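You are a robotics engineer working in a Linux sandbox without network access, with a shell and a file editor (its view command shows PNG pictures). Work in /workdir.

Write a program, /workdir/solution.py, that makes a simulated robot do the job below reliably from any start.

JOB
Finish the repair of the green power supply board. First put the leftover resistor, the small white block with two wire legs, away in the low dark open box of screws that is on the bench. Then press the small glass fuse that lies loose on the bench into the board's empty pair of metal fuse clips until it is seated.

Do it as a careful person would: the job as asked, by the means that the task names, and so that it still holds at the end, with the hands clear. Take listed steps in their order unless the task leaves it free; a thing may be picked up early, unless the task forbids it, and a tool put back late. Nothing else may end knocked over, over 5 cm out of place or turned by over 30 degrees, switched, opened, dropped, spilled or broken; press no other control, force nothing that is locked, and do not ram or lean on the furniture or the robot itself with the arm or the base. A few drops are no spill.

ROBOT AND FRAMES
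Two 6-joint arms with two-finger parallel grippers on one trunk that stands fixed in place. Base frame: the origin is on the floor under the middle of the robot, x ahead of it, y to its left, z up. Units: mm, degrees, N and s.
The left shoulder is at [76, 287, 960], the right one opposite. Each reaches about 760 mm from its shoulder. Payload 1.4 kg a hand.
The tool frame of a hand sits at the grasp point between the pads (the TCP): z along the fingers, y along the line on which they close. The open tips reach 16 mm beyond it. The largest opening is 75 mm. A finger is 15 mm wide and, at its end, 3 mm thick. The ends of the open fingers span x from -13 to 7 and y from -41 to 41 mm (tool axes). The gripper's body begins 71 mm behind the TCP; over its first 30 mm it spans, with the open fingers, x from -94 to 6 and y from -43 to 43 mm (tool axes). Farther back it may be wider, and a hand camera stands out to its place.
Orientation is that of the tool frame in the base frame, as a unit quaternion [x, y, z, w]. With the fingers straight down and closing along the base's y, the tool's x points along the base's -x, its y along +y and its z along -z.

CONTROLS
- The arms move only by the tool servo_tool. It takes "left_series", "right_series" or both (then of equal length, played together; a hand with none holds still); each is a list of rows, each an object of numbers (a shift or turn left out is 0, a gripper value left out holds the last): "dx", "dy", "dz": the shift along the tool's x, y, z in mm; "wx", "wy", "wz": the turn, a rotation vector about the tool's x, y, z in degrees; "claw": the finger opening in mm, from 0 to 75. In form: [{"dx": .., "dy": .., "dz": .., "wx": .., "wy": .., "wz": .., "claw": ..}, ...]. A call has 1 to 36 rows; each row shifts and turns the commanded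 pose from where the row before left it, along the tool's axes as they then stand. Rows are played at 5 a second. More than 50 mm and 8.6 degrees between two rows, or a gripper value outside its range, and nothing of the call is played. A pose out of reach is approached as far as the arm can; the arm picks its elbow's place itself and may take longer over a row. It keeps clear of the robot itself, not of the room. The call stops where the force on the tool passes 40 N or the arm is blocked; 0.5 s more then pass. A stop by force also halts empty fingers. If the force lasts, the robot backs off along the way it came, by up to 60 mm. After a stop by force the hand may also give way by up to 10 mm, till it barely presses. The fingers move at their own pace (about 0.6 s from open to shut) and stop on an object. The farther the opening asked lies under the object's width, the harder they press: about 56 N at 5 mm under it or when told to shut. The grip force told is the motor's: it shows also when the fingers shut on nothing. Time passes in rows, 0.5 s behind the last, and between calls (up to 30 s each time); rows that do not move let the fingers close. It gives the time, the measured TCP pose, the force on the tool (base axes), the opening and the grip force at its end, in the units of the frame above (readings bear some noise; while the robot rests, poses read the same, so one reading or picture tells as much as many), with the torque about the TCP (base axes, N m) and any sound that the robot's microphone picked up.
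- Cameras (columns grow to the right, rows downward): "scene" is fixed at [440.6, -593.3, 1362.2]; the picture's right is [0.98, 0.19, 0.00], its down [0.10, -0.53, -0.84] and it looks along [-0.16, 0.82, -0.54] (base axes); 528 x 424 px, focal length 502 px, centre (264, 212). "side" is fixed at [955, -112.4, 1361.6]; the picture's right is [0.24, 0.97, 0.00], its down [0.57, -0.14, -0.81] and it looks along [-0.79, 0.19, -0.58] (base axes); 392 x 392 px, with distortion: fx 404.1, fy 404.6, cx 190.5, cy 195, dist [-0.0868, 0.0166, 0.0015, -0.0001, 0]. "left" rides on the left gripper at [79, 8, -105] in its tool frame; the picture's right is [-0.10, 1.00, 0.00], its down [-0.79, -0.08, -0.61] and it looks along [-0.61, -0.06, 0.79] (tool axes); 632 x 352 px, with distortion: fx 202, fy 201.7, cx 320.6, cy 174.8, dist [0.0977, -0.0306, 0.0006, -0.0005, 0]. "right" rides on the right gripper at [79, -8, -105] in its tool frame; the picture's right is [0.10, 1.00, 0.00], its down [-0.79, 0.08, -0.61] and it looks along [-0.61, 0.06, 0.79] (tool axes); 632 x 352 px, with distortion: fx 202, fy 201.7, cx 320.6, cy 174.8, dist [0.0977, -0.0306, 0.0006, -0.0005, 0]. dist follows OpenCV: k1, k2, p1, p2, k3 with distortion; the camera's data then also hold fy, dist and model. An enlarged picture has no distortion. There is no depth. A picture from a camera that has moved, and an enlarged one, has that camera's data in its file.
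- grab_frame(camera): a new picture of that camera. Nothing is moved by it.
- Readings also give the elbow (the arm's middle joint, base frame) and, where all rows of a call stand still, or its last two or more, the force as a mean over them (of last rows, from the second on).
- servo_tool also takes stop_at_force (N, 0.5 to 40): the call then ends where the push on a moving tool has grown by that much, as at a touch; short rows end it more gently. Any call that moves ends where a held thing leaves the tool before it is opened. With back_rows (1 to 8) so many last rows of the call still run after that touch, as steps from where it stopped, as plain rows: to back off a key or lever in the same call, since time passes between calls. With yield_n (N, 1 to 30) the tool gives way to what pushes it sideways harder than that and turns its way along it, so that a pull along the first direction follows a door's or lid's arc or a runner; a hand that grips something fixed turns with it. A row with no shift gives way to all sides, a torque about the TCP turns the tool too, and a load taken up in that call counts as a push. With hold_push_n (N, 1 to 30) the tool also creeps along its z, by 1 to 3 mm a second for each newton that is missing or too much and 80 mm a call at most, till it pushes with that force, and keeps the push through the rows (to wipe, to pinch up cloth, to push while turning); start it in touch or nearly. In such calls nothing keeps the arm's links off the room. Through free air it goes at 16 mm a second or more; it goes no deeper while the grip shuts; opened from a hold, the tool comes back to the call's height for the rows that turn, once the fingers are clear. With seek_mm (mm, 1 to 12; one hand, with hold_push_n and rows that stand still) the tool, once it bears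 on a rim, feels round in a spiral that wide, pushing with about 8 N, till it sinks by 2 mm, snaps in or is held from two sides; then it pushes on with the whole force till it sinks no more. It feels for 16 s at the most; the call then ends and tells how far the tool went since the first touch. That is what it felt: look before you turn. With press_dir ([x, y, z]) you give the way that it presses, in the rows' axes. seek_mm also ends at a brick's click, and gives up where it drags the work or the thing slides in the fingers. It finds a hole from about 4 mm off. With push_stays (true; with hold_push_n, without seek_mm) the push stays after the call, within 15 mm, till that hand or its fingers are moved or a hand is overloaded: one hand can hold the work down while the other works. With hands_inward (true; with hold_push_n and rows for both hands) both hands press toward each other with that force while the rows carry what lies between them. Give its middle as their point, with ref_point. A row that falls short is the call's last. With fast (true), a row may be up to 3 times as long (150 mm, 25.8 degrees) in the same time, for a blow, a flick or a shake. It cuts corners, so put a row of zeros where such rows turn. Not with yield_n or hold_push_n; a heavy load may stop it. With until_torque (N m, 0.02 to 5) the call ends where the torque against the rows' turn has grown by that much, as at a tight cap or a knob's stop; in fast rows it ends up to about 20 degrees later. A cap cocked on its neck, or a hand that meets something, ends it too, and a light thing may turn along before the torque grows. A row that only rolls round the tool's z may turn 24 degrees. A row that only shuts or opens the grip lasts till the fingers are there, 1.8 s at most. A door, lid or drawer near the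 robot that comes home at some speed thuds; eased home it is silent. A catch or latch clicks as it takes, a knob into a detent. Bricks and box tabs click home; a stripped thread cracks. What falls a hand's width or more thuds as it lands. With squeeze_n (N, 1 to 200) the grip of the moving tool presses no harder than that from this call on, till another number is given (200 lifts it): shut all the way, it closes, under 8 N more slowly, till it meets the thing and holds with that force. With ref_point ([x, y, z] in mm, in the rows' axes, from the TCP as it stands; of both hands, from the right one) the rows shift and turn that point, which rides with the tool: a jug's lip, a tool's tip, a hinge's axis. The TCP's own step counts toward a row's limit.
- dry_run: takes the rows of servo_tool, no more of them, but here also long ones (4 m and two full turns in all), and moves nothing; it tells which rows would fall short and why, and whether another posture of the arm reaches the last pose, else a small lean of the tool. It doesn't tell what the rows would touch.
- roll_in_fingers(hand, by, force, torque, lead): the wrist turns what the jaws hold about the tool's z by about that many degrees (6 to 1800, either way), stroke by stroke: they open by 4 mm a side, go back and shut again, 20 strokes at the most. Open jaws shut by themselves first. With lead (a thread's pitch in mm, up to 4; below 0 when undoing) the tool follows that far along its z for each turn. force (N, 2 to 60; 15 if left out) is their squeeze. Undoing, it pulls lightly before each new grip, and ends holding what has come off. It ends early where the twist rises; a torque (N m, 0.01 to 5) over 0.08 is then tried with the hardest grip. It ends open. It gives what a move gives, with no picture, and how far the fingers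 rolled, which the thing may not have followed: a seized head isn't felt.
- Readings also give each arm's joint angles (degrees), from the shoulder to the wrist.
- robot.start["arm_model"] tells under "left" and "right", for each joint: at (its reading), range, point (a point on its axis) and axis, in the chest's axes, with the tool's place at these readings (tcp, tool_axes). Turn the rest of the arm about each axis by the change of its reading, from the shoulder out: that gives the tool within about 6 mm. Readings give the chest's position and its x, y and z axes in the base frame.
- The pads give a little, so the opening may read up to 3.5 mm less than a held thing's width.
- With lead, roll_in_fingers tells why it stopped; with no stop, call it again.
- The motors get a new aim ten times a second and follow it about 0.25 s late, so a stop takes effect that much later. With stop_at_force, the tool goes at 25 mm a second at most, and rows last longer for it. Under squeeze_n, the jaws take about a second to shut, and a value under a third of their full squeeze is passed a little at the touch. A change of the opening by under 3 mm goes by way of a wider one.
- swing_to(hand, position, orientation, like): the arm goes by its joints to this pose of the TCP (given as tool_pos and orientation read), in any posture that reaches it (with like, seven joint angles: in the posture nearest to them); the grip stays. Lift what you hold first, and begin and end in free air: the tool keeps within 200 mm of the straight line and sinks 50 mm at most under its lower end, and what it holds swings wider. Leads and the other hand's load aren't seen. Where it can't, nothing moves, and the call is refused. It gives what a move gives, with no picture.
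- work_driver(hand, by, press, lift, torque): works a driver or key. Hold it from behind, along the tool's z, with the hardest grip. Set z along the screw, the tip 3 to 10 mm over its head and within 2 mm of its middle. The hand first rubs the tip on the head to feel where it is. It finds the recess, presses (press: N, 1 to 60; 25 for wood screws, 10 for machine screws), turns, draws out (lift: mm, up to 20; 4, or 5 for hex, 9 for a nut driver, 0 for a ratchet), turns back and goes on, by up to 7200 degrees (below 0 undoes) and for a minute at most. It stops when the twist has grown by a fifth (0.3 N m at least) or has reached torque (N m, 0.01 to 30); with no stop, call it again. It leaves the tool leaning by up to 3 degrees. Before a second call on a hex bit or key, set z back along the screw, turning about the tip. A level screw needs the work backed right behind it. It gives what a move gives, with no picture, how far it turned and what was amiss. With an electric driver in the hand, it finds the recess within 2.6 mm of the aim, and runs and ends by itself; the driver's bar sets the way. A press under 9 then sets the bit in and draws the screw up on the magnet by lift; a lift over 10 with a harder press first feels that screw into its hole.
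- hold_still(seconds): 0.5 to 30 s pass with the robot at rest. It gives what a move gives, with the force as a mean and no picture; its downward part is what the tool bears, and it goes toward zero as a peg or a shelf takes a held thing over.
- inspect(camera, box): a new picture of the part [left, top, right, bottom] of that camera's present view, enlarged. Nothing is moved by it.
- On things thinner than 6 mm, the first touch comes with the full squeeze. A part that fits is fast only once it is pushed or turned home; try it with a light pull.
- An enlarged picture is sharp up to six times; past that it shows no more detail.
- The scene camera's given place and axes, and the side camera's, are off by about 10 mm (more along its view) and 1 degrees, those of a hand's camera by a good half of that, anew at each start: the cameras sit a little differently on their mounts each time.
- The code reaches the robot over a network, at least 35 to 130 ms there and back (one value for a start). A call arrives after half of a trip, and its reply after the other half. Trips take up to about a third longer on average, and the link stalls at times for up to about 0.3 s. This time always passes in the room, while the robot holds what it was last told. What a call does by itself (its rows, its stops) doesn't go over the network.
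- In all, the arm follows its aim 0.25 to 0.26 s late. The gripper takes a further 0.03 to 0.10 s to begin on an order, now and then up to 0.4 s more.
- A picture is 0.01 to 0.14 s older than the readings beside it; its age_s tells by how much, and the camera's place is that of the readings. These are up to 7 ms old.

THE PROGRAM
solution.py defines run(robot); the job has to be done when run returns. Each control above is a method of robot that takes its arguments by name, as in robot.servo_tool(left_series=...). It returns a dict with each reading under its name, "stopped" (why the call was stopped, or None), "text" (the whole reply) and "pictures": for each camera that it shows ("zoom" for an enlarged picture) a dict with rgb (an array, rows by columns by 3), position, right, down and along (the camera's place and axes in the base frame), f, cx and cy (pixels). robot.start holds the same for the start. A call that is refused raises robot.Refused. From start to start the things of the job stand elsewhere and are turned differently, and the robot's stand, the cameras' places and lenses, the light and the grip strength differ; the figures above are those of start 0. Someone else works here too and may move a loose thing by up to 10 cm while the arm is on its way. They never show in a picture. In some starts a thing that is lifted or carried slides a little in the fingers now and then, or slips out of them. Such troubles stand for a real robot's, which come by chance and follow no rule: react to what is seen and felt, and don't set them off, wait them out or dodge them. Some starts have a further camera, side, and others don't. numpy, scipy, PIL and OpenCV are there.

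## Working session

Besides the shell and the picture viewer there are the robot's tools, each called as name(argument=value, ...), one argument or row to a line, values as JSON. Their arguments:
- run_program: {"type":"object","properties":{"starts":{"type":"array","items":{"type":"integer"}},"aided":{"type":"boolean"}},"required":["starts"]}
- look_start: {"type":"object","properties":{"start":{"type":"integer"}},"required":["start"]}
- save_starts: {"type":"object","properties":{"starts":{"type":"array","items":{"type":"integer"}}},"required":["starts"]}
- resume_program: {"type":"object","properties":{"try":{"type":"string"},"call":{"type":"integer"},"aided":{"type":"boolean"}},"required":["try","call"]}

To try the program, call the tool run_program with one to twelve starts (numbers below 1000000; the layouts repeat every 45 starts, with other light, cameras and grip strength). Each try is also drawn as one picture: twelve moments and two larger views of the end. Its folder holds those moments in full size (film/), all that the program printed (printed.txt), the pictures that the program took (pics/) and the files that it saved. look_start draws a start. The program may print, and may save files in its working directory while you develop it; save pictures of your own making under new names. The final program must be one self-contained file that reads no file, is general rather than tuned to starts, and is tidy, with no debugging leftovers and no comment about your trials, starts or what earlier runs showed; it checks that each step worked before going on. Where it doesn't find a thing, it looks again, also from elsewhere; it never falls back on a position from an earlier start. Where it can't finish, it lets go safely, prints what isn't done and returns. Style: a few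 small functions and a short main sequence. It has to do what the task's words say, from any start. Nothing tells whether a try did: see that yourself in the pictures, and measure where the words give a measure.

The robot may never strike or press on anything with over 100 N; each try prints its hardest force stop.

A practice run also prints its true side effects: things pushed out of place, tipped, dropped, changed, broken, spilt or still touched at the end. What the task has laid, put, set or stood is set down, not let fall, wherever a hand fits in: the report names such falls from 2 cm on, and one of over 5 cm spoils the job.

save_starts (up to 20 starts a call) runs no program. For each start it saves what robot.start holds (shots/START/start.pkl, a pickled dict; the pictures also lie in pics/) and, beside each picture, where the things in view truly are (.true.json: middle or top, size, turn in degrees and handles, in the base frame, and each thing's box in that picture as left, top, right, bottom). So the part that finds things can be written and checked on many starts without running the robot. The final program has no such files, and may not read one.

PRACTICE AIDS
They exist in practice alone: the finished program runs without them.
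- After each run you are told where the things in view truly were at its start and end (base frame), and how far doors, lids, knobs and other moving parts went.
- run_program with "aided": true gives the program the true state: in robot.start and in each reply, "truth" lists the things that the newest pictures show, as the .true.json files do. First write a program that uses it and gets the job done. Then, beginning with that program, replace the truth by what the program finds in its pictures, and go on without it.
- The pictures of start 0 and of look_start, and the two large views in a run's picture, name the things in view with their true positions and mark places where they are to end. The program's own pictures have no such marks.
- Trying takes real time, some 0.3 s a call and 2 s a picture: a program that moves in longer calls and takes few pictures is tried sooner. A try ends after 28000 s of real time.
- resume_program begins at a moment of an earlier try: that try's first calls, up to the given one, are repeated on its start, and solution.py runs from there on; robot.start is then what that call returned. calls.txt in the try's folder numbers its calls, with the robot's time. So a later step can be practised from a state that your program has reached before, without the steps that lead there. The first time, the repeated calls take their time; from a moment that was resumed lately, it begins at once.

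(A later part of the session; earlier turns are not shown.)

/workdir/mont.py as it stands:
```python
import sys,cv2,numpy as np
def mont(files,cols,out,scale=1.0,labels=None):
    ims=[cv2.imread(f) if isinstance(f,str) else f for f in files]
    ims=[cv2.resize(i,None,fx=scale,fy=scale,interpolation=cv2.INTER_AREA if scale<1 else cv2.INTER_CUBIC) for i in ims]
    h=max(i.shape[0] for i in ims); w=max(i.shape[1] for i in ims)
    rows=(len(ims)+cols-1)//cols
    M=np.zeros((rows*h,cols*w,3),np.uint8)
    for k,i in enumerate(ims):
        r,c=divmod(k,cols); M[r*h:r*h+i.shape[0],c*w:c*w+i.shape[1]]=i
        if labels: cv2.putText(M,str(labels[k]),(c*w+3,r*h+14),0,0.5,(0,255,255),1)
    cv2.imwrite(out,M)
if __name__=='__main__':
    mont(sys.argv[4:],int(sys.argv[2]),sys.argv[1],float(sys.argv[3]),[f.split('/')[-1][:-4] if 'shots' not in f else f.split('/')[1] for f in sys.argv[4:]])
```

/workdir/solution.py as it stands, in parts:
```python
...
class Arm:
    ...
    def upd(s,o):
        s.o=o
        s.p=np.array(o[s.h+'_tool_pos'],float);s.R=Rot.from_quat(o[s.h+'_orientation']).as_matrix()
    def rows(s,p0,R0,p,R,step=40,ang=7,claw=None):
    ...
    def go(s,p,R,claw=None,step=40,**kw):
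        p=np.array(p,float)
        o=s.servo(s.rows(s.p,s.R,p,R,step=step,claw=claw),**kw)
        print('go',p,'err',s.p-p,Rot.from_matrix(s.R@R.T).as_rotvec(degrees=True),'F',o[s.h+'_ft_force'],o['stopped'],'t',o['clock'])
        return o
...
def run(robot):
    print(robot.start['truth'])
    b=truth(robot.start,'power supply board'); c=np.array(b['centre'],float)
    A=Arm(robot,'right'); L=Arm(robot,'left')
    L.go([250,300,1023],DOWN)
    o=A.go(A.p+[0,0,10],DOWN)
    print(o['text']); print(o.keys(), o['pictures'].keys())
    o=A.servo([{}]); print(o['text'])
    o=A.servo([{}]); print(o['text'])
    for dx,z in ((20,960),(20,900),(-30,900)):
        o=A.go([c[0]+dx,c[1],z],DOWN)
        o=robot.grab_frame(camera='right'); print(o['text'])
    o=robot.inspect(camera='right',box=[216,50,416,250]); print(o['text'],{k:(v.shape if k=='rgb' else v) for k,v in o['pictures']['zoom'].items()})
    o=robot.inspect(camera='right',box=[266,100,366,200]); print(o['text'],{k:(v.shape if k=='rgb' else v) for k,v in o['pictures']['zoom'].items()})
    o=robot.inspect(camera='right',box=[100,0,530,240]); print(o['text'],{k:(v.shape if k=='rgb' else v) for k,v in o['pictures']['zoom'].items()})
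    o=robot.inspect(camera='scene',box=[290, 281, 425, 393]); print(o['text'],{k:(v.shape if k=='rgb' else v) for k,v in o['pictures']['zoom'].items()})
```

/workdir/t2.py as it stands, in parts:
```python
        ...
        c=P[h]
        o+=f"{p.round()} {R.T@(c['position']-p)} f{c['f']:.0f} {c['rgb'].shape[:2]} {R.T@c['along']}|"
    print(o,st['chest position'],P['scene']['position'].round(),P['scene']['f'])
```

View /workdir/v/a.png

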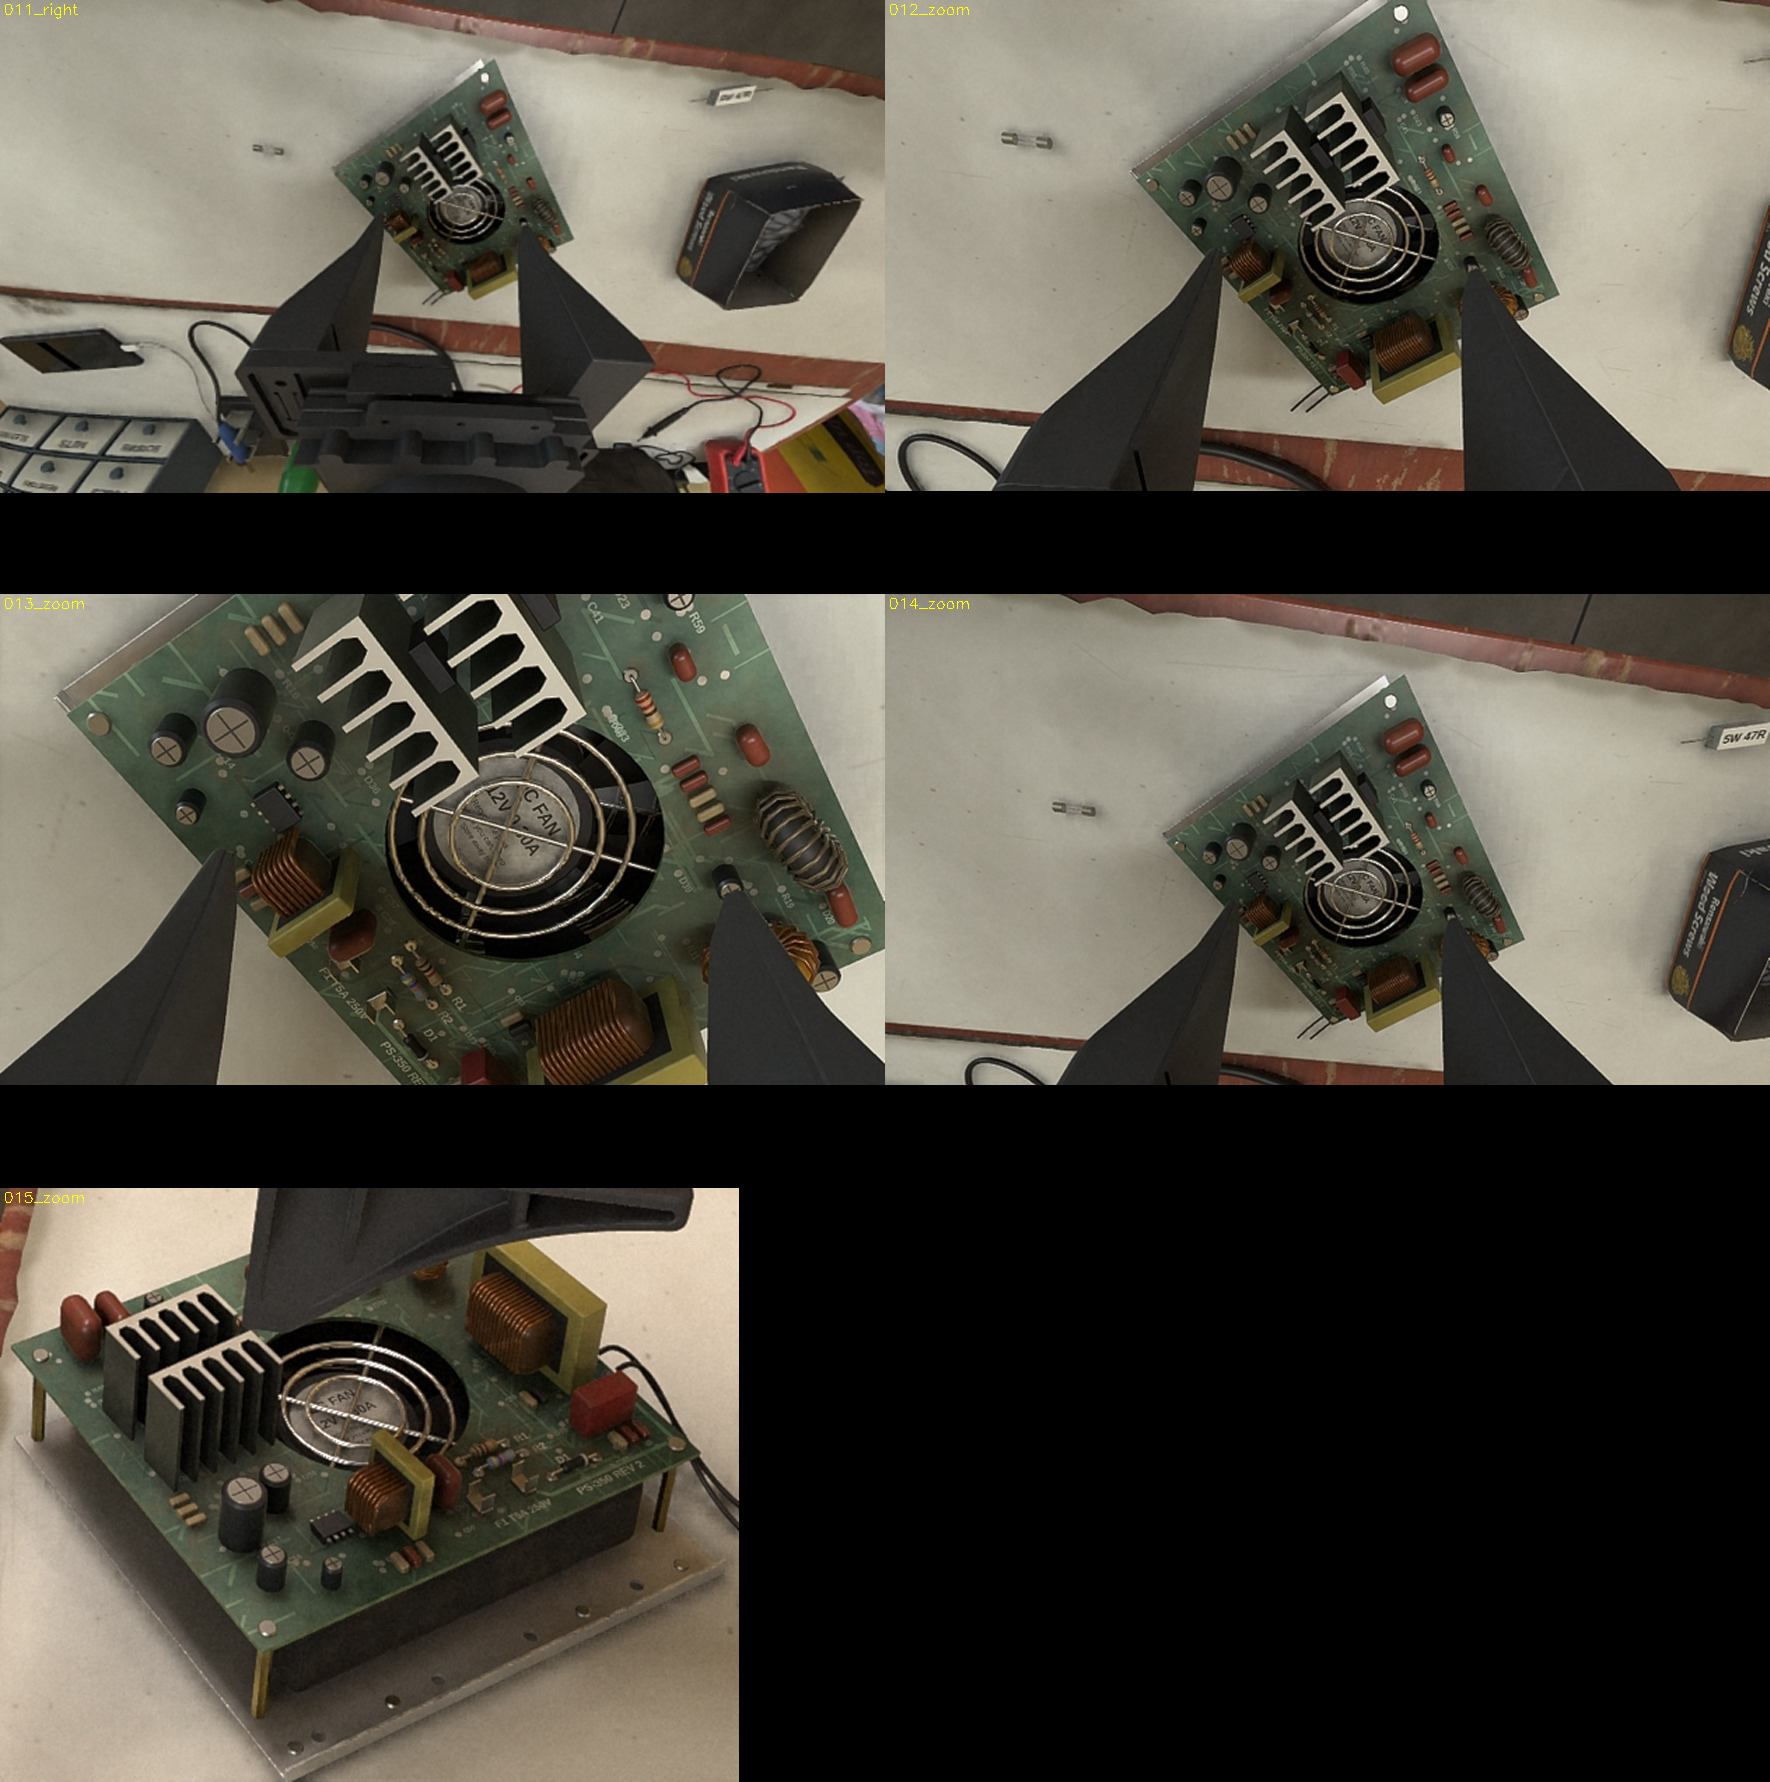

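```bash
cd /workdir; cat > kin.py <<'E'
import numpy as np,pickle
from scipy.spatial.transform import Rotation as Rot
from scipy.optimize import least_squares
IDX=[0,1,3,4,5,6]
def fk(m,q):
    p=np.array(m['tcp'],float);R=np.array(m['tool_axes'],float).T
    for i in range(6,-1,-1):
        a=np.array(m['axis'][i],float)
        if not a.any(): continue
        Q=Rot.from_rotvec(a/np.linalg.norm(a)*(q[i]-m['at'][i]),degrees=True).as_matrix()
        c=np.array(m['point'][i]);p=Q@(p-c)+c;R=Q@R
    return p+[0,0,960],R
def ik(m,p,R,q0=None):
    q=np.array(m['at'] if q0 is None else q0,float)
    def f(x):
        qq=q.copy();qq[IDX]=x;a,b=fk(m,qq)
        return np.r_[a-p,200*Rot.from_matrix(b@R.T).as_rotvec()]
    r=least_squares(f,q[IDX]);q[IDX]=r.x
    rg=np.array(m['range'])
    return q,np.linalg.norm(r.fun),np.min(np.minimum(q-rg[:,0],rg[:,1]-q)[IDX])
if __name__=='__main__':
    np.set_printoptions(precision=1,suppress=True,linewidth=200)
    st=pickle.load(open('shots/0/start.pkl','rb'));m=st['arm_model']['right']
    D=np.diag([-1.,1,-1])
    for yaw in (0,90,-90):
      print('yaw',yaw)
      for z in (795,840,880,920,950,980):
        o=f'{z}: '
        for r in (250,300,350,400,450,500,550,600,650):
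            q,e,mg=ik(m,np.array([60+r,-300,z]),Rot.from_euler('z',yaw,degrees=True).as_matrix()@D)
            o+=f'{r}:{mg:5.0f}{"*" if e>1 else " "} '
        print(o,q)
E
python3 kin.py
```

```text
yaw 0
795: 250:   48  300:   50  350:   44  400:   36  450:   25  500:    5* 550:   12* 600:   12* 650:   12*  [ 0.  82.8  0.  13.7 60.6 90.   0. ]
840: 250:   44  300:   41  350:   36  400:   28  450:   17  500:    1* 550:    9* 600:   12* 650:   12*  [ 0.  78.4  0.  13.7 63.9 90.   0. ]
880: 250:   35  300:   32  350:   28  400:   20  450:    8  500:   -2* 550:    6* 600:   12* 650:   12*  [ 0.  74.6  0.  13.7 66.4 90.   0. ]
920: 250:   26  300:   24  350:   19  400:   12  450:   -6  500:   -4* 550:    4* 600:   11* 650:   12*  [ 0.  70.9  0.  13.7 68.5 90.   0. ]
950: 250:   19  300:   17  350:   13  400:    5  450:  -13* 500:   -6* 550:    2* 600:   10* 650:   12*  [ 0.  68.2  0.  13.7 69.7 90.   0. ]
980: 250:   12  300:   10  350:    6  400:   -4  450:  -14* 500:   -7* 550:    1* 600:    9* 650:   12*  [ 0.  65.5  0.  13.7 70.8 90.   0. ]
yaw 90
795: 250:   38  300:   36  350:   35  400:   34  450:   34  500:   22  550:    6* 600:   12* 650:   12*  [  3.9  83.3   0.   13.7  66.5  89.9 -89.2]
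840: 250:   38  300:   36  350:   35  400:   34  450:   27  500:   14  550:    3* 600:   10* 650:   12*  [  3.9  78.9   0.   13.7  69.9  90.1 -89.3]
880: 250:   36  300:   35  350:   32  400:   27  450:   19  500:    4  550:   -0* 600:    8* 650:   12*  [  4.   75.1   0.   13.7  72.5  90.3 -89.6]
920: 250:   26  300:   26  350:   23  400:   18  450:   10  500:  -10* 550:   -3* 600:    5* 650:   12*  [  4.   71.3   0.   13.7  74.6  90.6 -89.8]
950: 250:   19  300:   19  350:   17  400:   12  450:    3  500:  -12* 550:   -4* 600:    4* 650:   12*  [  4.1  68.5   0.   13.7  76.   90.8 -90.1]
980: 250:   12  300:   12  350:   10  400:    5  450:   -7  500:  -13* 550:   -5* 600:    3* 650:   11*  [  4.1  65.8   0.   13.7  77.1  91.  -90.4]
yaw -90
795: 250:   38  300:   36  350:   35  400:   34  450:   34  500:   22  550:    6* 600:   12* 650:   12*  [-3.9 83.3  0.  13.7 66.5 90.1 89.2]
840: 250:   38  300:   36  350:   35  400:   34  450:   27  500:   14  550:    3* 600:   10* 650:   12*  [-3.9 78.9  0.  13.7 69.9 89.9 89.3]
880: 250:   36  300:   35  350:   32  400:   27  450:   19  500:    4  550:   -0* 600:    8* 650:   12*  [-4.  75.1  0.  13.7 72.5 89.7 89.6]
920: 250:   26  300:   26  350:   23  400:   18  450:   10  500:  -10* 550:   -3* 600:    5* 650:   12*  [-4.  71.3  0.  13.7 74.6 89.4 89.9]
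950: 250:   19  300:   19  350:   17  400:   12  450:    3  500:  -12* 550:   -4* 600:    4* 650:   12*  [-4.1 68.5  0.  13.7 76.  89.2 90.1]
980: 250:   12  300:   12  350:   10  400:    5  450:   -7  500:  -13* 550:   -5* 600:    3* 650:   11*  [-4.1 65.8  0.  13.7 77.1 89.  90.4]
```

```bash
cd /workdir; cat > lib0.py <<'E'
import numpy as np, cv2, pickle
from scipy.spatial.transform import Rotation as Rot
from scipy.optimize import least_squares
np.set_printoptions(precision=2,suppress=True,linewidth=200)
DOWN=np.diag([-1.,1,-1]); IDX=[0,1,3,4,5,6]
def rz(d): return Rot.from_euler('z',d,degrees=True).as_matrix()
def ry(d): return Rot.from_euler('y',d,degrees=True).as_matrix()
def rx(d): return Rot.from_euler('x',d,degrees=True).as_matrix()
def rv(R): return Rot.from_matrix(R).as_rotvec(degrees=True)
def mat(w): return Rot.from_rotvec(w,degrees=True).as_matrix()
LOG=[]
def save(): pickle.dump(LOG,open('log.pkl','wb'))
class Arm:
    def __init__(s,robot,hand):
        s.r=robot;s.h=hand;s.upd(robot.start); s.m=robot.start['arm_model'][hand]
    def upd(s,o):
        s.o=o
        s.p=np.array(o[s.h+'_tool_pos'],float);s.R=Rot.from_quat(o[s.h+'_orientation']).as_matrix()
        s.q=np.array(o[s.h+'_joint angles']); s.F=np.array(o[s.h+'_ft_force']); s.w=o[s.h+'_opening']
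    def fk(s,q):
        m=s.m;p=np.array(m['tcp'],float);R=np.array(m['tool_axes'],float).T
        for i in IDX[::-1]:
            a=np.array(m['axis'][i],float);Q=mat(a/np.linalg.norm(a)*(q[i]-m['at'][i]))
            c=np.array(m['point'][i]);p=Q@(p-c)+c;R=Q@R
        return p+[0,0,960],R
    def ik(s,p,R):
        rg=np.array(s.m['range']);best=None
        for j7 in (-70,0,70):
            q=np.array([20,40,0,70,65,90,j7],float)
            def f(x):
                qq=q.copy();qq[IDX]=x;a,b=s.fk(qq)
                return np.r_[a-p,3*rv(b@R.T)]
            r=least_squares(f,q[IDX],bounds=(rg[IDX,0]+2,rg[IDX,1]-2),max_nfev=40);q[IDX]=r.x
            e=np.linalg.norm(r.fun)
            if best is None or e<best[1]: best=(q,e)
            if e<.5: break
        return best
    def torows(s,poses,claw=None):
        rows=[]
        for (p0,R0),(p1,R1) in zip(poses,poses[1:]):
            row=dict(zip(('dx','dy','dz','wx','wy','wz'),map(float,np.r_[R0.T@(p1-p0),rv(R0.T@R1)])))
            if claw is not None: row['claw']=claw
            rows.append(row)
        return rows
    def servo(s,rows,**kw):
        for k in range(0,len(rows),36):
            o=s.r.servo_tool(**{s.h+'_series':rows[k:k+36]},**kw); s.upd(o)
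        extra=[l for l in o['text'].split('\n') if not l.startswith(('left_','right_','chest','clock')) and 'joints allow' not in l]
        if extra: print('   !',extra)
        return o
    def report(s,p,R):
        print('go',p,'err',s.p-p,rv(s.R@R.T),'F',s.F,'w',s.w,'q',s.q.round(),s.o['stopped'],'t',s.o['clock'])
    def go(s,p,R,claw=None,step=30,**kw):
        p=np.array(p,float);w=rv(s.R.T@R)
        n=int(max(1,np.ceil(np.linalg.norm(p-s.p)/step),np.ceil(np.linalg.norm(w)/7)))
        o=s.servo(s.torows([(s.p+(p-s.p)*k/n,s.R@mat(w*k/n)) for k in range(n+1)],claw),**kw)
        s.report(p,R);return o
    def travel(s,p,R,claw=None):
        p=np.array(p,float);q,e=s.ik(p,R)
        if e>1: print('unreachable',p,e,q);return None
        n=1
        while True:
            P=[(s.p,s.R)]+[s.fk(s.q+(q-s.q)*k/n) for k in range(1,n)]+[(p,R)]
            if all(np.linalg.norm(a[0]-b[0])<35 and np.linalg.norm(rv(a[1].T@b[1]))<8 for a,b in zip(P,P[1:])): break
            n+=1
        o=s.servo(s.torows(P,claw)); s.report(p,R);return o
    def zoom(s,X,mag,tag,cam=None):
        cam=cam or s.h
        c=s.r.start['pictures'][cam]
        if cam==s.h:
            p0=np.array(s.r.start[s.h+'_tool_pos']);R0=Rot.from_quat(s.r.start[s.h+'_orientation']).as_matrix()
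            X=p0+R0@s.R.T@(np.array(X,float)-s.p)
        v=np.array([c['right'],c['down'],c['along']])@(np.array(X,float)-c['position'])
        K=np.array([[c['f'],0,c['cx']],[0,c.get('fy',c['f']),c['cy']],[0,0,1]])
        u=cv2.projectPoints(v[None],np.zeros(3),np.zeros(3),K,np.array(c.get('dist',[0,0,0,0,0]),float))[0].ravel()
        H,W=c['rgb'].shape[:2];hw,hh=W/2/mag,H/2/mag
        u=np.clip(u,[hw,hh],[W-hw,H-hh])
        o=s.r.inspect(camera=cam,box=[float(v) for v in (u[0]-hw,u[1]-hh,u[0]+hw,u[1]+hh)])
        z=o['pictures']['zoom'];LOG.append(dict(tag=tag,cam=cam,pic=z,p=s.p,R=s.R,q=s.q,w=s.w,F=s.F,truth=o.get('truth')));return z
    def grab(s,tag,cam=None):
        cam=cam or s.h;o=s.r.grab_frame(camera=cam);z=o['pictures'][cam]
        LOG.append(dict(tag=tag,cam=cam,pic=z,p=s.p,R=s.R,q=s.q,w=s.w,F=s.F,truth=o.get('truth')));return z
def truth(o,name):
    for x in o['truth']:
        if x['name']==name: return x
E
cat lib0.py > solution.py; cat >> solution.py <<'E'
def run(robot):
    b=truth(robot.start,'power supply board'); c=np.array(b['centre'],float); B=rz(b['yaw'])
    clip=c+B@[15,-46,5]
    A=Arm(robot,'right'); L=Arm(robot,'left')
    L.travel([250,400,1000],DOWN)
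    k=0
    for yaw in (-80,-40,0,40,80,120,145):
        R=rz(yaw)@DOWN
        for off,z in ((55,905),(10,890)):
            if A.travel(np.r_[(c+rz(yaw)@[off,0,0])[:2] if off>20 else (clip+rz(yaw)@[off,0,0])[:2],z],R) is None: continue
            if off>20: A.zoom(c,2,f'full{yaw}')
            else: A.zoom(c,1.7,f'full{yaw}b')
            A.zoom(clip,6,f'clip{yaw}_{off}')
        A.zoom(A.p+[0,0,30],3,f'hand{yaw}','scene')
        A.zoom(A.p+[0,0,30],3,f'hand{yaw}','side')
    A.zoom(clip,6,'clip_scene','scene');A.zoom(clip,6,'clip_side','side')
    save()
E
```

```text
(no output)
```

run_program(
  starts=[27],
  aided=true,
)

```text
start 27: the program ran to its end; ended at 22 s after 50 calls; force stops 0; side effects: none; picture: runs/005_start27/film.png
truly, at the start (base frame, mm): power resistor middle [327.0, 99.0, 784.0], turned 56.0 degrees; box of wood screws middle [414.0, 249.0, 806.0], turned 136.0 degrees; power supply board middle [401.0, -50.0, 813.0], turned -17.0 degrees; fan rotor middle [402.0, -44.0, 797.0], turned to -0.0 degrees (shut 0.0, open 360.0); glass fuse middle [390.0, -180.0, 783.0], turned -90.0 degrees; board wire middle [470.0, -132.0, 792.0]; board wire middle [476.0, -125.0, 792.0]; left bench drawer middle [481.0, 335.0, 666.0], slid to 0.0 (shut 0.0, open 300.0)
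truly, at the end (base frame, mm): power resistor middle [327.0, 99.0, 784.0], turned 56.0 degrees; box of wood screws middle [414.0, 249.0, 806.0], turned 136.0 degrees; power supply board middle [401.0, -50.0, 813.0], turned -17.0 degrees; fan rotor middle [402.0, -44.0, 797.0], turned to -0.0 degrees (shut 0.0, open 360.0); board wire middle [470.0, -132.0, 792.0]; board wire middle [476.0, -125.0, 792.0]; glass fuse middle [390.0, -180.0, 783.0], turned -90.0 degrees; air gun hose middle [677.0, -106.0, 811.0]; iron cord middle [702.0, -211.0, 788.0]; right bench drawer middle [481.0, -375.0, 666.0], slid to 0.0 (shut 0.0, open 300.0); air heat knob middle [766.0, 36.0, 848.0], turned to 0.0 degrees (shut 0.0, open 270.0); air flow knob middle [784.0, -11.0, 848.0], turned to 135.0 degrees (shut 0.0, open 270.0); iron heat knob middle [801.0, -57.0, 848.0], turned to 0.0 degrees (shut 0.0, open 270.0); charging plug middle [669.0, -398.0, 784.0], turned -165.0 degrees; left bench drawer middle [481.0, 335.0, 666.0], slid to 0.0 (shut 0.0, open 300.0)
truly, parts that move: fan rotor turns from 0 (shut) to 360 (open) degrees: -0 at the start, -0 to -0 on the way, -0 at the end; left bench drawer slides from 0 (shut) to 300 (open) mm: 0 at the start, 0 to 0 on the way, 0 at the end; right bench drawer slides from 0 (shut) to 300 (open) mm: 0 at the start, 0 to 0 on the way, 0 at the end; air heat knob turns from 0 (shut) to 270 (open) degrees: 0 at the start, 0 to 0 on the way, 0 at the end; air flow knob turns from 0 (shut) to 270 (open) degrees: 135 at the start, 135 to 135 on the way, 135 at the end; iron heat knob turns from 0 (shut) to 270 (open) degrees: 0 at the start, 0 to 0 on the way, 0 at the end
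go [ 250.  400. 1000.] err [ 2.  -0.8  2.3] [0.34 0.46 0.34] F [3.6 0.  2.3] w 75.1 q [-23.  -3.   0. 103.  81.  90. -22.] None t 2.4
go [ 410.55 -104.16  905.  ] err [-1.45  1.66  2.8 ] [ 0.26 -0.22  0.87] F [-7.  -2.8 -1. ] w 75.1 q [ 23.  27.   0.  88.  65.  90. 102.] None t 5.2
go [ 403.63 -108.22  890.  ] err [ 1.87  0.92 -0.9 ] [ 0.06  0.25 -0.18] F [4.7 2.2 1.1] w 75.1 q [ 23.  27.   0.  92.  61.  90. 103.] None t 6.1
go [443.13 -85.35 905.  ] err [ 1.27 -3.65  1.2 ] [ 0.02 -0.62 -1.33] F [-9.6 -5.7 -1.9] w 75.1 q [24. 43.  0. 62. 74. 90. 65.] None t 8.1
go [ 409.56 -104.8   890.  ] err [-1.36 -0.1  -6.1 ] [-0.66  1.21  0.23] F [7.4 3.2 0.9] w 75.1 q [24. 36.  0. 79. 66. 90. 64.] None t 9.2
unreachable [456. -50. 905.] 6.866307021934483 [29.57 59.64  0.   32.43 86.   89.92 29.71]
go [411.9  -98.38 890.  ] err [ 0.9  -1.22  5.5 ] [ 0.57 -0.92 -0.11] F [-8.6 -4.5 -2. ] w 75.1 q [27. 40.  0. 70. 69. 90. 27.] None t 11.0
unreachable [443.13 -14.65 905.  ] 14.292215608364451 [36.97 61.95  0.   28.06 86.   90.01 -3.07]
go [409.56 -91.95 890.  ] err [-0.26  0.55  0.7 ] [ 0.08 -0.22 -0.23] F [3.6 1.4 1. ] w 75.1 q [32. 42.  0. 67. 71. 90. -8.] None t 13.1
unreachable [410.55   4.16 905.  ] 3.684195637338696 [ 44.15  58.59   0.    34.38  86.    90.05 -35.93]
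go [403.63 -88.53 890.  ] err [-2.13  0.03 -7.5 ] [-0.62  1.28  0.1 ] F [ 8.4  6.6 -0.1] w 75.1 q [ 36.  40.   0.  73.  68.  90. -44.] None t 15.2
go [373.5   -2.37 905.  ] err [ 0.5  -1.13  1.7 ] [ 0.13 -0.47  0.16] F [-5.2 -7.2 -2. ] w 75.1 q [ 49.  40.   0.  67.  72.  90. -71.] None t 17.2
go [396.9  -89.72 890.  ] err [ 0.7   2.52 -2.7 ] [-0.1   0.06  0.41] F [3.8 5.  0. ] w 75.1 q [ 38.  32.   0.  85.  63.  90. -82.] None t 18.5
go [355.95 -18.45 905.  ] err [ 1.25 -1.45  0.  ] [ 0.    0.   -0.38] F [3.9 5.5 0.7] w 75.1 q [ 50.  30.   0.  83.  66.  90. -95.] None t 20.1
go [393.7  -92.64 890.  ] err [-1.2   3.04  2.4 ] [-0.07  0.14  0.45] F [ 0.2  0.3 -0.2] w 75.1 q [  38.   26.    0.   93.   61.   90. -107.] None t 21.6
```

```bash
cd /workdir; ls runs/005_start27; cat > show.py <<'E'
import sys,pickle,re,numpy as np
from mont import mont
L=pickle.load(open(sys.argv[1]+'/log.pkl','rb'))
S=[(i,l) for i,l in enumerate(L) if 'pic' in l and re.search(sys.argv[2],l['tag'])]
mont([np.ascontiguousarray(l['pic']['rgb'][...,::-1]) for i,l in S],int(sys.argv[3]),'v/a.png',float(sys.argv[4]) if len(sys.argv)>4 else 1,[f"{i} {l['tag']}" for i,l in S])
E
python3 show.py runs/005_start27 '^clip' 3; cp v/a.png v/b.png;  python3 show.py runs/005_start27 '^hand' 4 0.9
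```

```text
calls.txt
film
film.png
log.pkl
pics
printed.txt
solution.py
```

View /workdir/v/b.png

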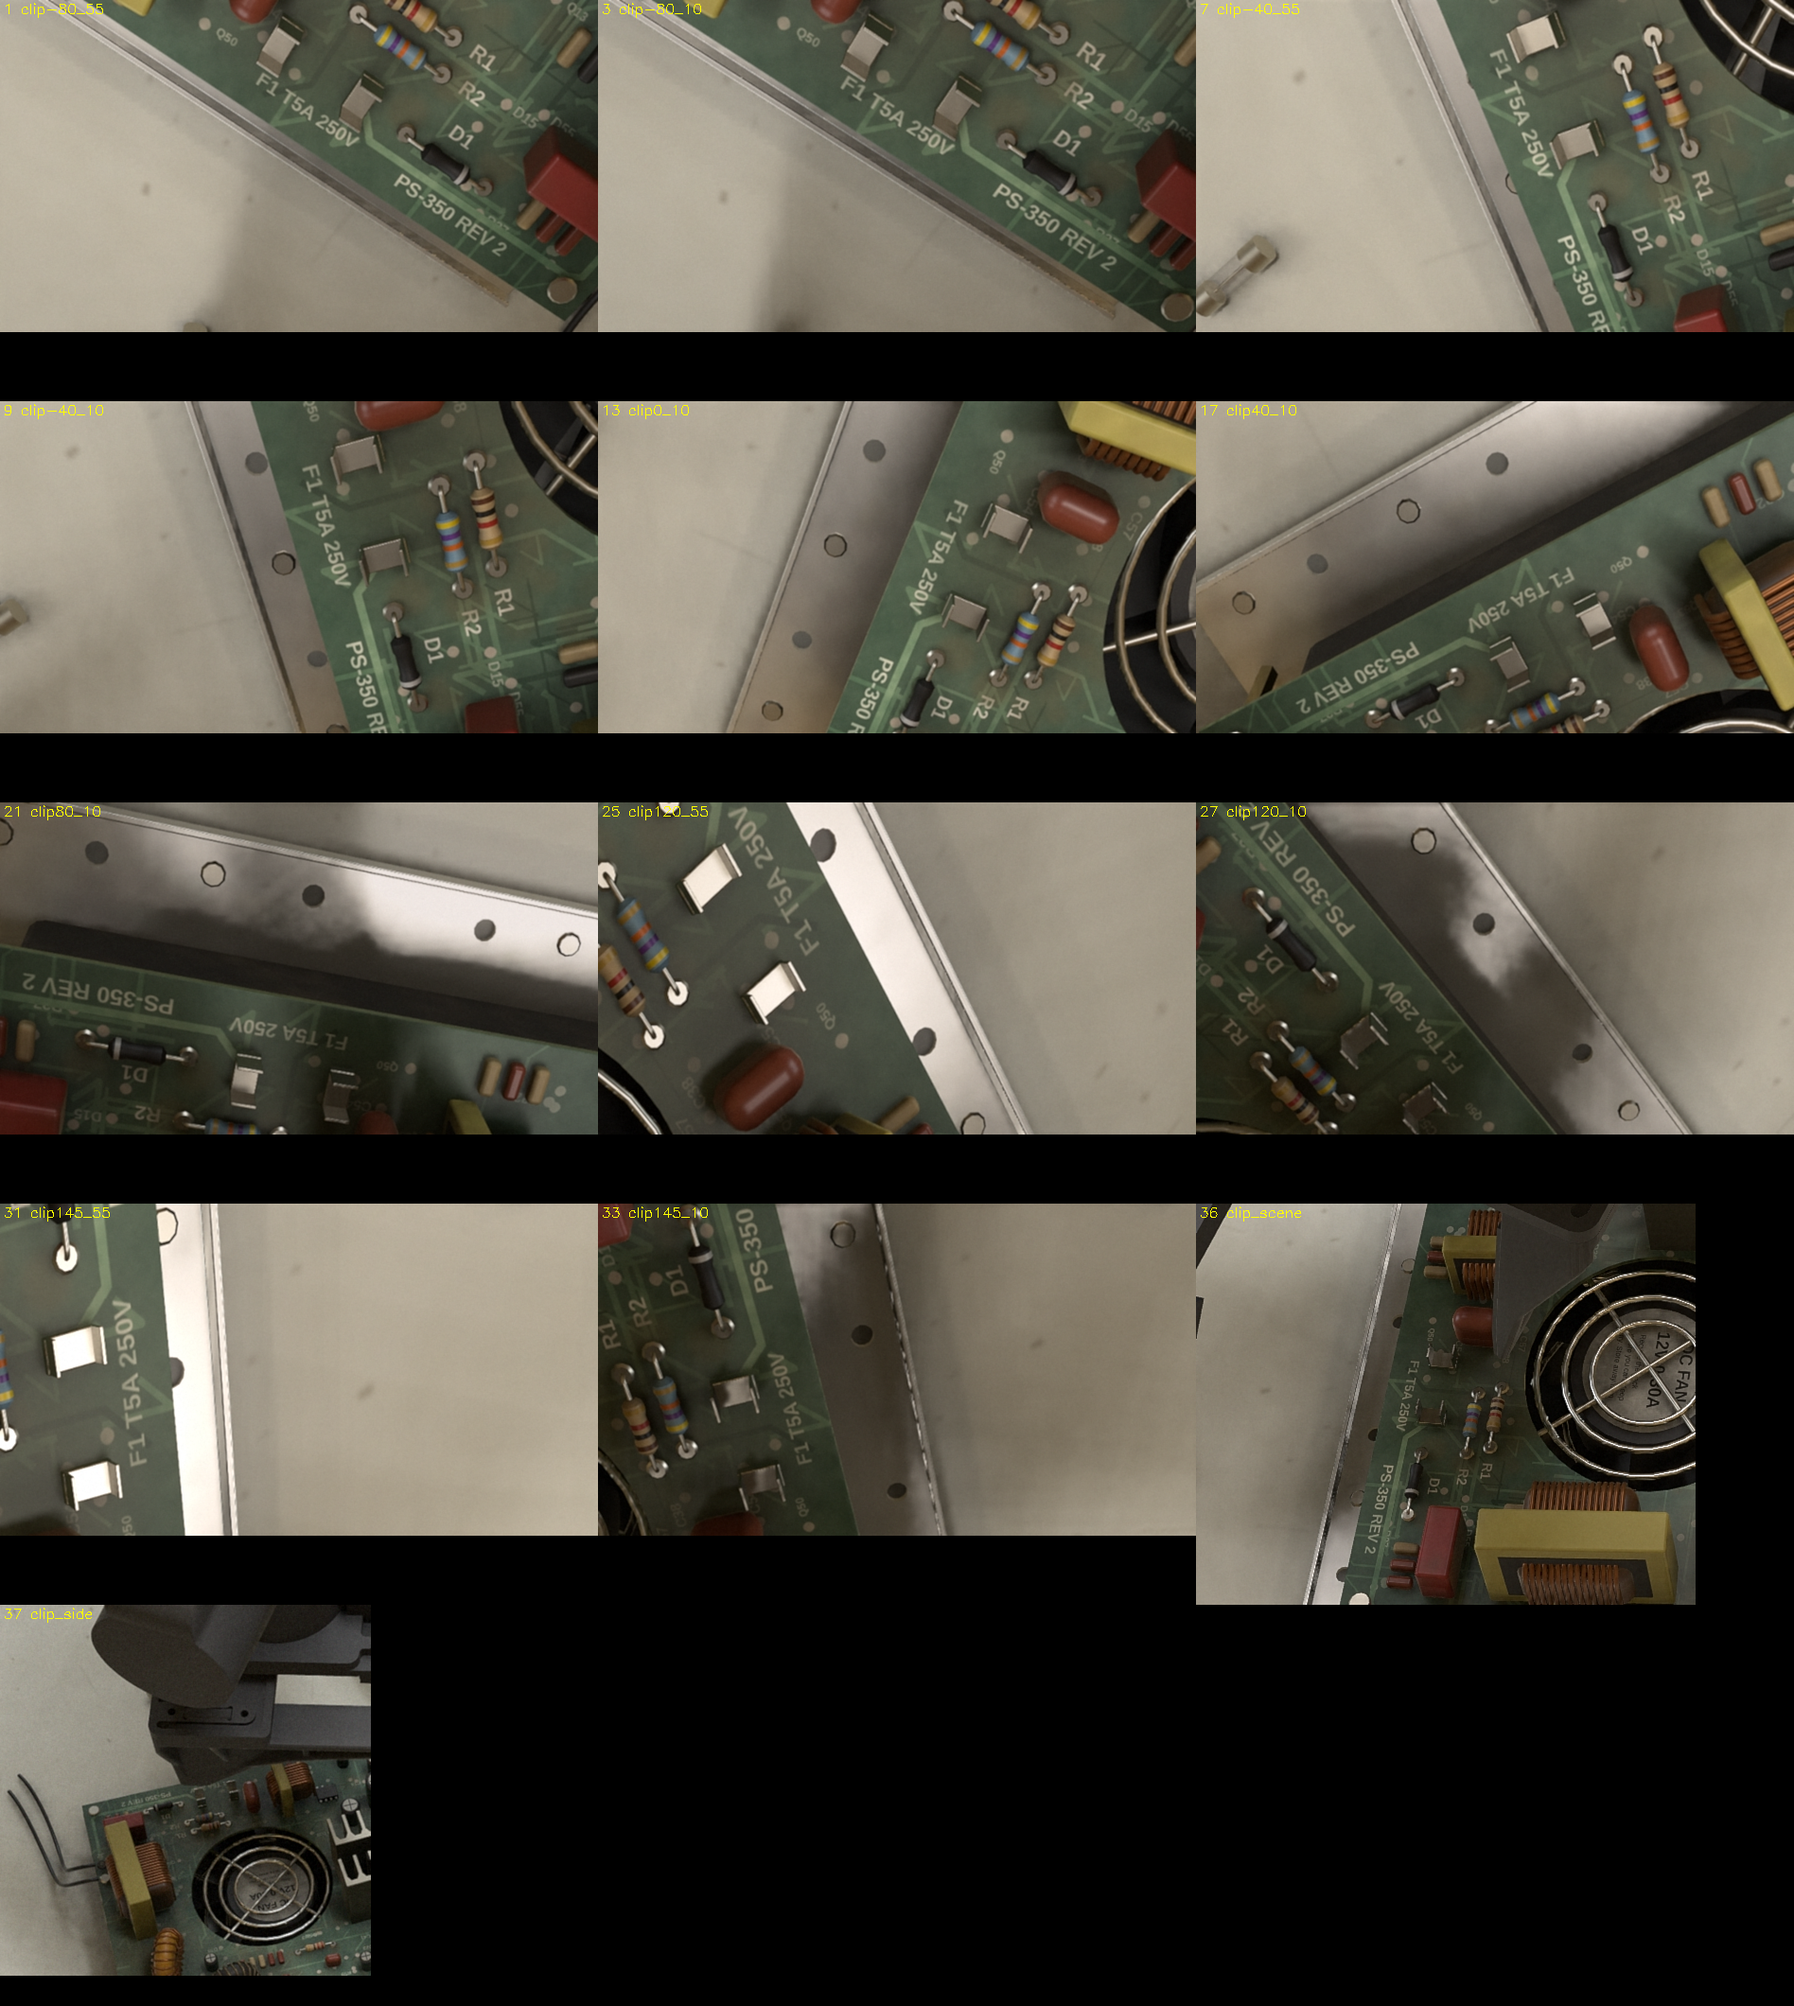

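View /workdir/v/a.png

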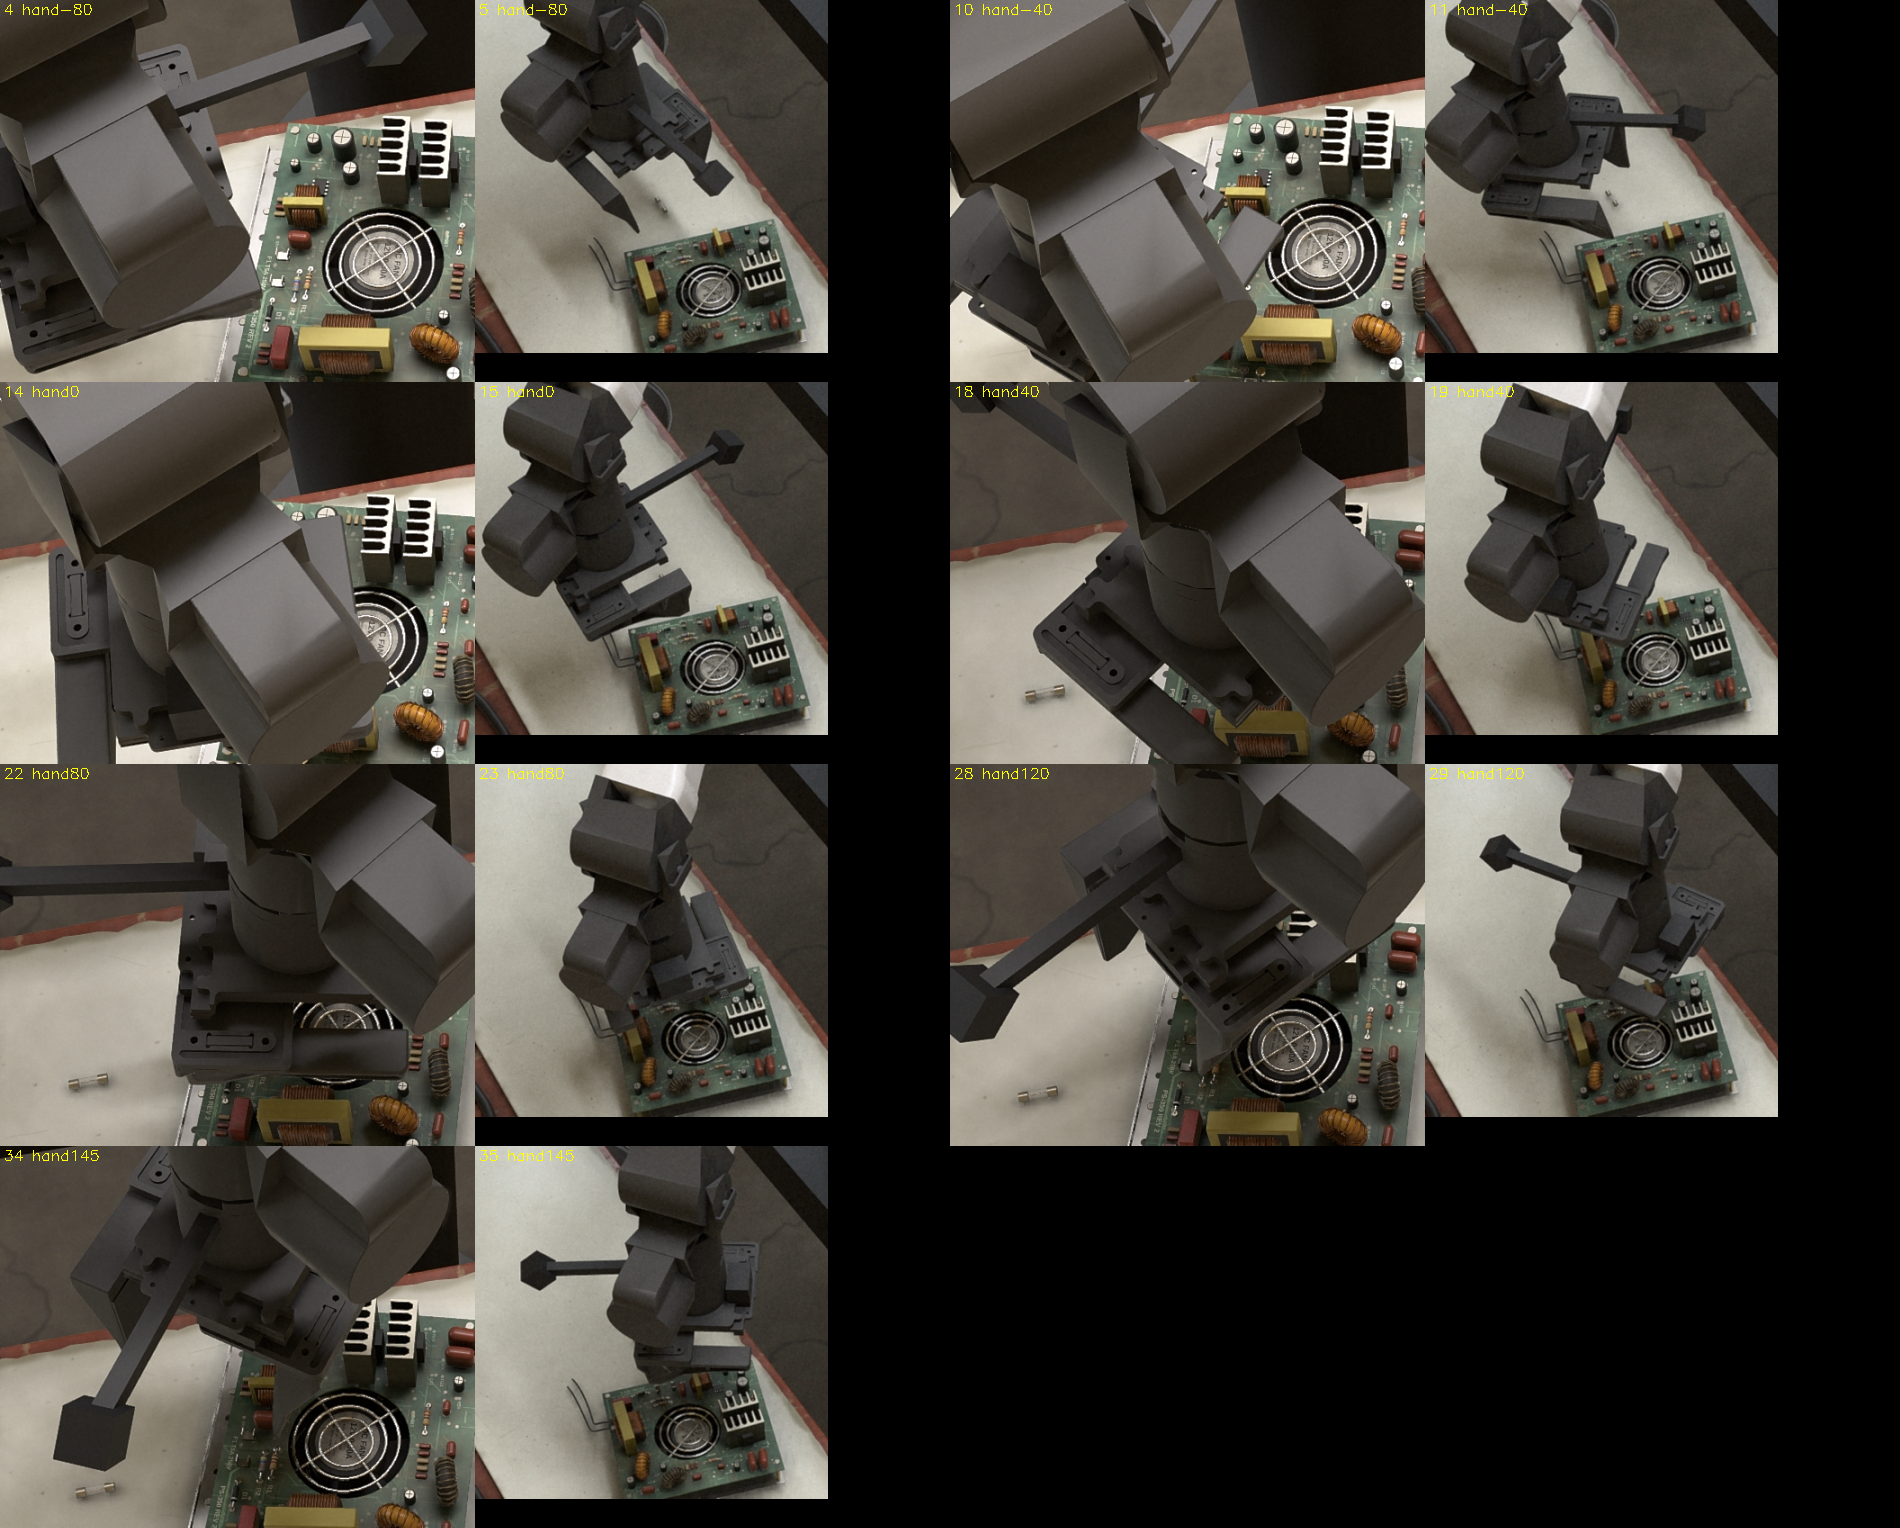

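```bash
cd /workdir; cat lib0.py > solution.py; cat >> solution.py <<'E'
def run(robot):
    A=Arm(robot,'right'); L=Arm(robot,'left')
    L.travel([250,450,1000],DOWN)
    C=robot.start['pictures']['scene']['position']
    P=np.array([400,-130,920.])
    d=(P-C)/np.linalg.norm(P-C)
    y=d; x=np.cross(y,[0,0,-1.]);x/=np.linalg.norm(x); z=np.cross(x,y)
    R=np.c_[x,y,z]
    print(R)
    A.travel(P,R,claw=0); A.go(P,R)
    A.zoom(A.p+A.R@[-30,0,-25],4,'side0','scene'); A.zoom(A.p+A.R@[-10,0,0],6,'side0z','scene')
    A.zoom(A.p+A.R@[0,0,12],6,'own0')
    for w in (5,20,75):
        A.servo([dict(claw=w)]); print(A.w)
        A.zoom(A.p+A.R@[0,0,12],6 if w<50 else 4,f'own{w}')
    R=np.c_[-y,x,z]
    A.travel(P,R,claw=0); A.go(P,R)
    A.zoom(A.p+A.R@[0,0,0],6,'front0','scene')
    A.servo([dict(claw=20)]);A.zoom(A.p+A.R@[0,0,0],6,'front20','scene')
    A.servo([dict(claw=75)]);A.zoom(A.p+A.R@[0,0,-25],3.5,'front75','scene')
    print(robot.dry_run(right_series=[dict(dz=20),dict(wz=60),dict(wz=100)])['text'])
    save()
E
```

```text
(no output)
```

run_program(
  starts=[0],
)

```text
start 0: the program ran to its end; ended at 11 s after 18 calls; force stops 0; side effects: none; picture: runs/006_start0/film.png
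truly, at the start (base frame, mm): power resistor middle [359.0, 149.0, 784.0], turned 105.0 degrees; box of wood screws middle [457.0, 226.0, 806.0], turned -160.0 degrees; power supply board middle [459.0, -29.0, 813.0], turned 40.0 degrees; fan rotor middle [455.0, -25.0, 797.0], turned to -0.0 degrees (shut 0.0, open 360.0); glass fuse middle [440.0, -180.0, 783.0], turned -90.0 degrees; board wire middle [563.0, -7.0, 792.0]; board wire middle [565.0, -16.0, 792.0]
truly, at the end (base frame, mm): power resistor middle [359.0, 149.0, 784.0], turned 105.0 degrees; box of wood screws middle [457.0, 226.0, 806.0], turned -160.0 degrees; power supply board middle [459.0, -29.0, 813.0], turned 40.0 degrees; fan rotor middle [455.0, -25.0, 797.0], turned to -0.0 degrees (shut 0.0, open 360.0); glass fuse middle [440.0, -180.0, 783.0], turned -90.0 degrees; board wire middle [565.0, -16.0, 792.0]; board wire middle [563.0, -7.0, 792.0]
truly, parts that move: fan rotor turns from 0 (shut) to 360 (open) degrees: -0 at the start, -0 to -0 on the way, -0 at the end
go [ 250.  450. 1000.] err [-1.5  2.3 -0.5] [0.46 0.46 0.  ] F [3.3 0.3 2.2] w 75.0 q [-33.   2.   0.  99.  80.  91. -33.] None t 2.8
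[[-1.   -0.06  0.06]
 [-0.09  0.72 -0.69]
 [-0.   -0.69 -0.72]]
unreachable [ 400. -130.  920.] 30.065766096045238 [ 37.63  46.01   0.    64.3   86.   126.28  35.22]
   ! ['right hand out of reach, approached as far as the arm can: row 1 (row 1: joint 4 at its end (1 is at the shoulder); short by 8.0 mm and 2.0 degrees)']
go [ 400. -130.  920.] err [-126.8   55.2   92.9] [40.56  1.49 -3.93] F [-5.8 -5.  -4.8] w 75.0 q [42. 18.  0. 76. 88. 93. 42.] None t 3.6
4.2
20.2
75.0
unreachable [ 400. -130.  920.] 22.712312823334514 [ 44.26  47.42   0.    69.91  86.   123.85 -46.17]
   ! ['right hand out of reach, approached as far as the arm can: row 1 (row 1: joint 4 at its end (1 is at the shoulder); short by 8.0 mm and 5.0 degrees)']
go [ 400. -130.  920.] err [-123.5   53.6   89.8] [ 33.83 -34.8  -86.79] F [-3.6 -2.  -3.1] w 75.0 q [42. 18.  0. 76. 87. 93. 40.] None t 7.8
right hand would fall short: row 3 (row 3: joint 6 at its end (1 is at the shoulder); short by 1.0 mm and 80.0 degrees; no clear posture reaches the last pose from here)
```

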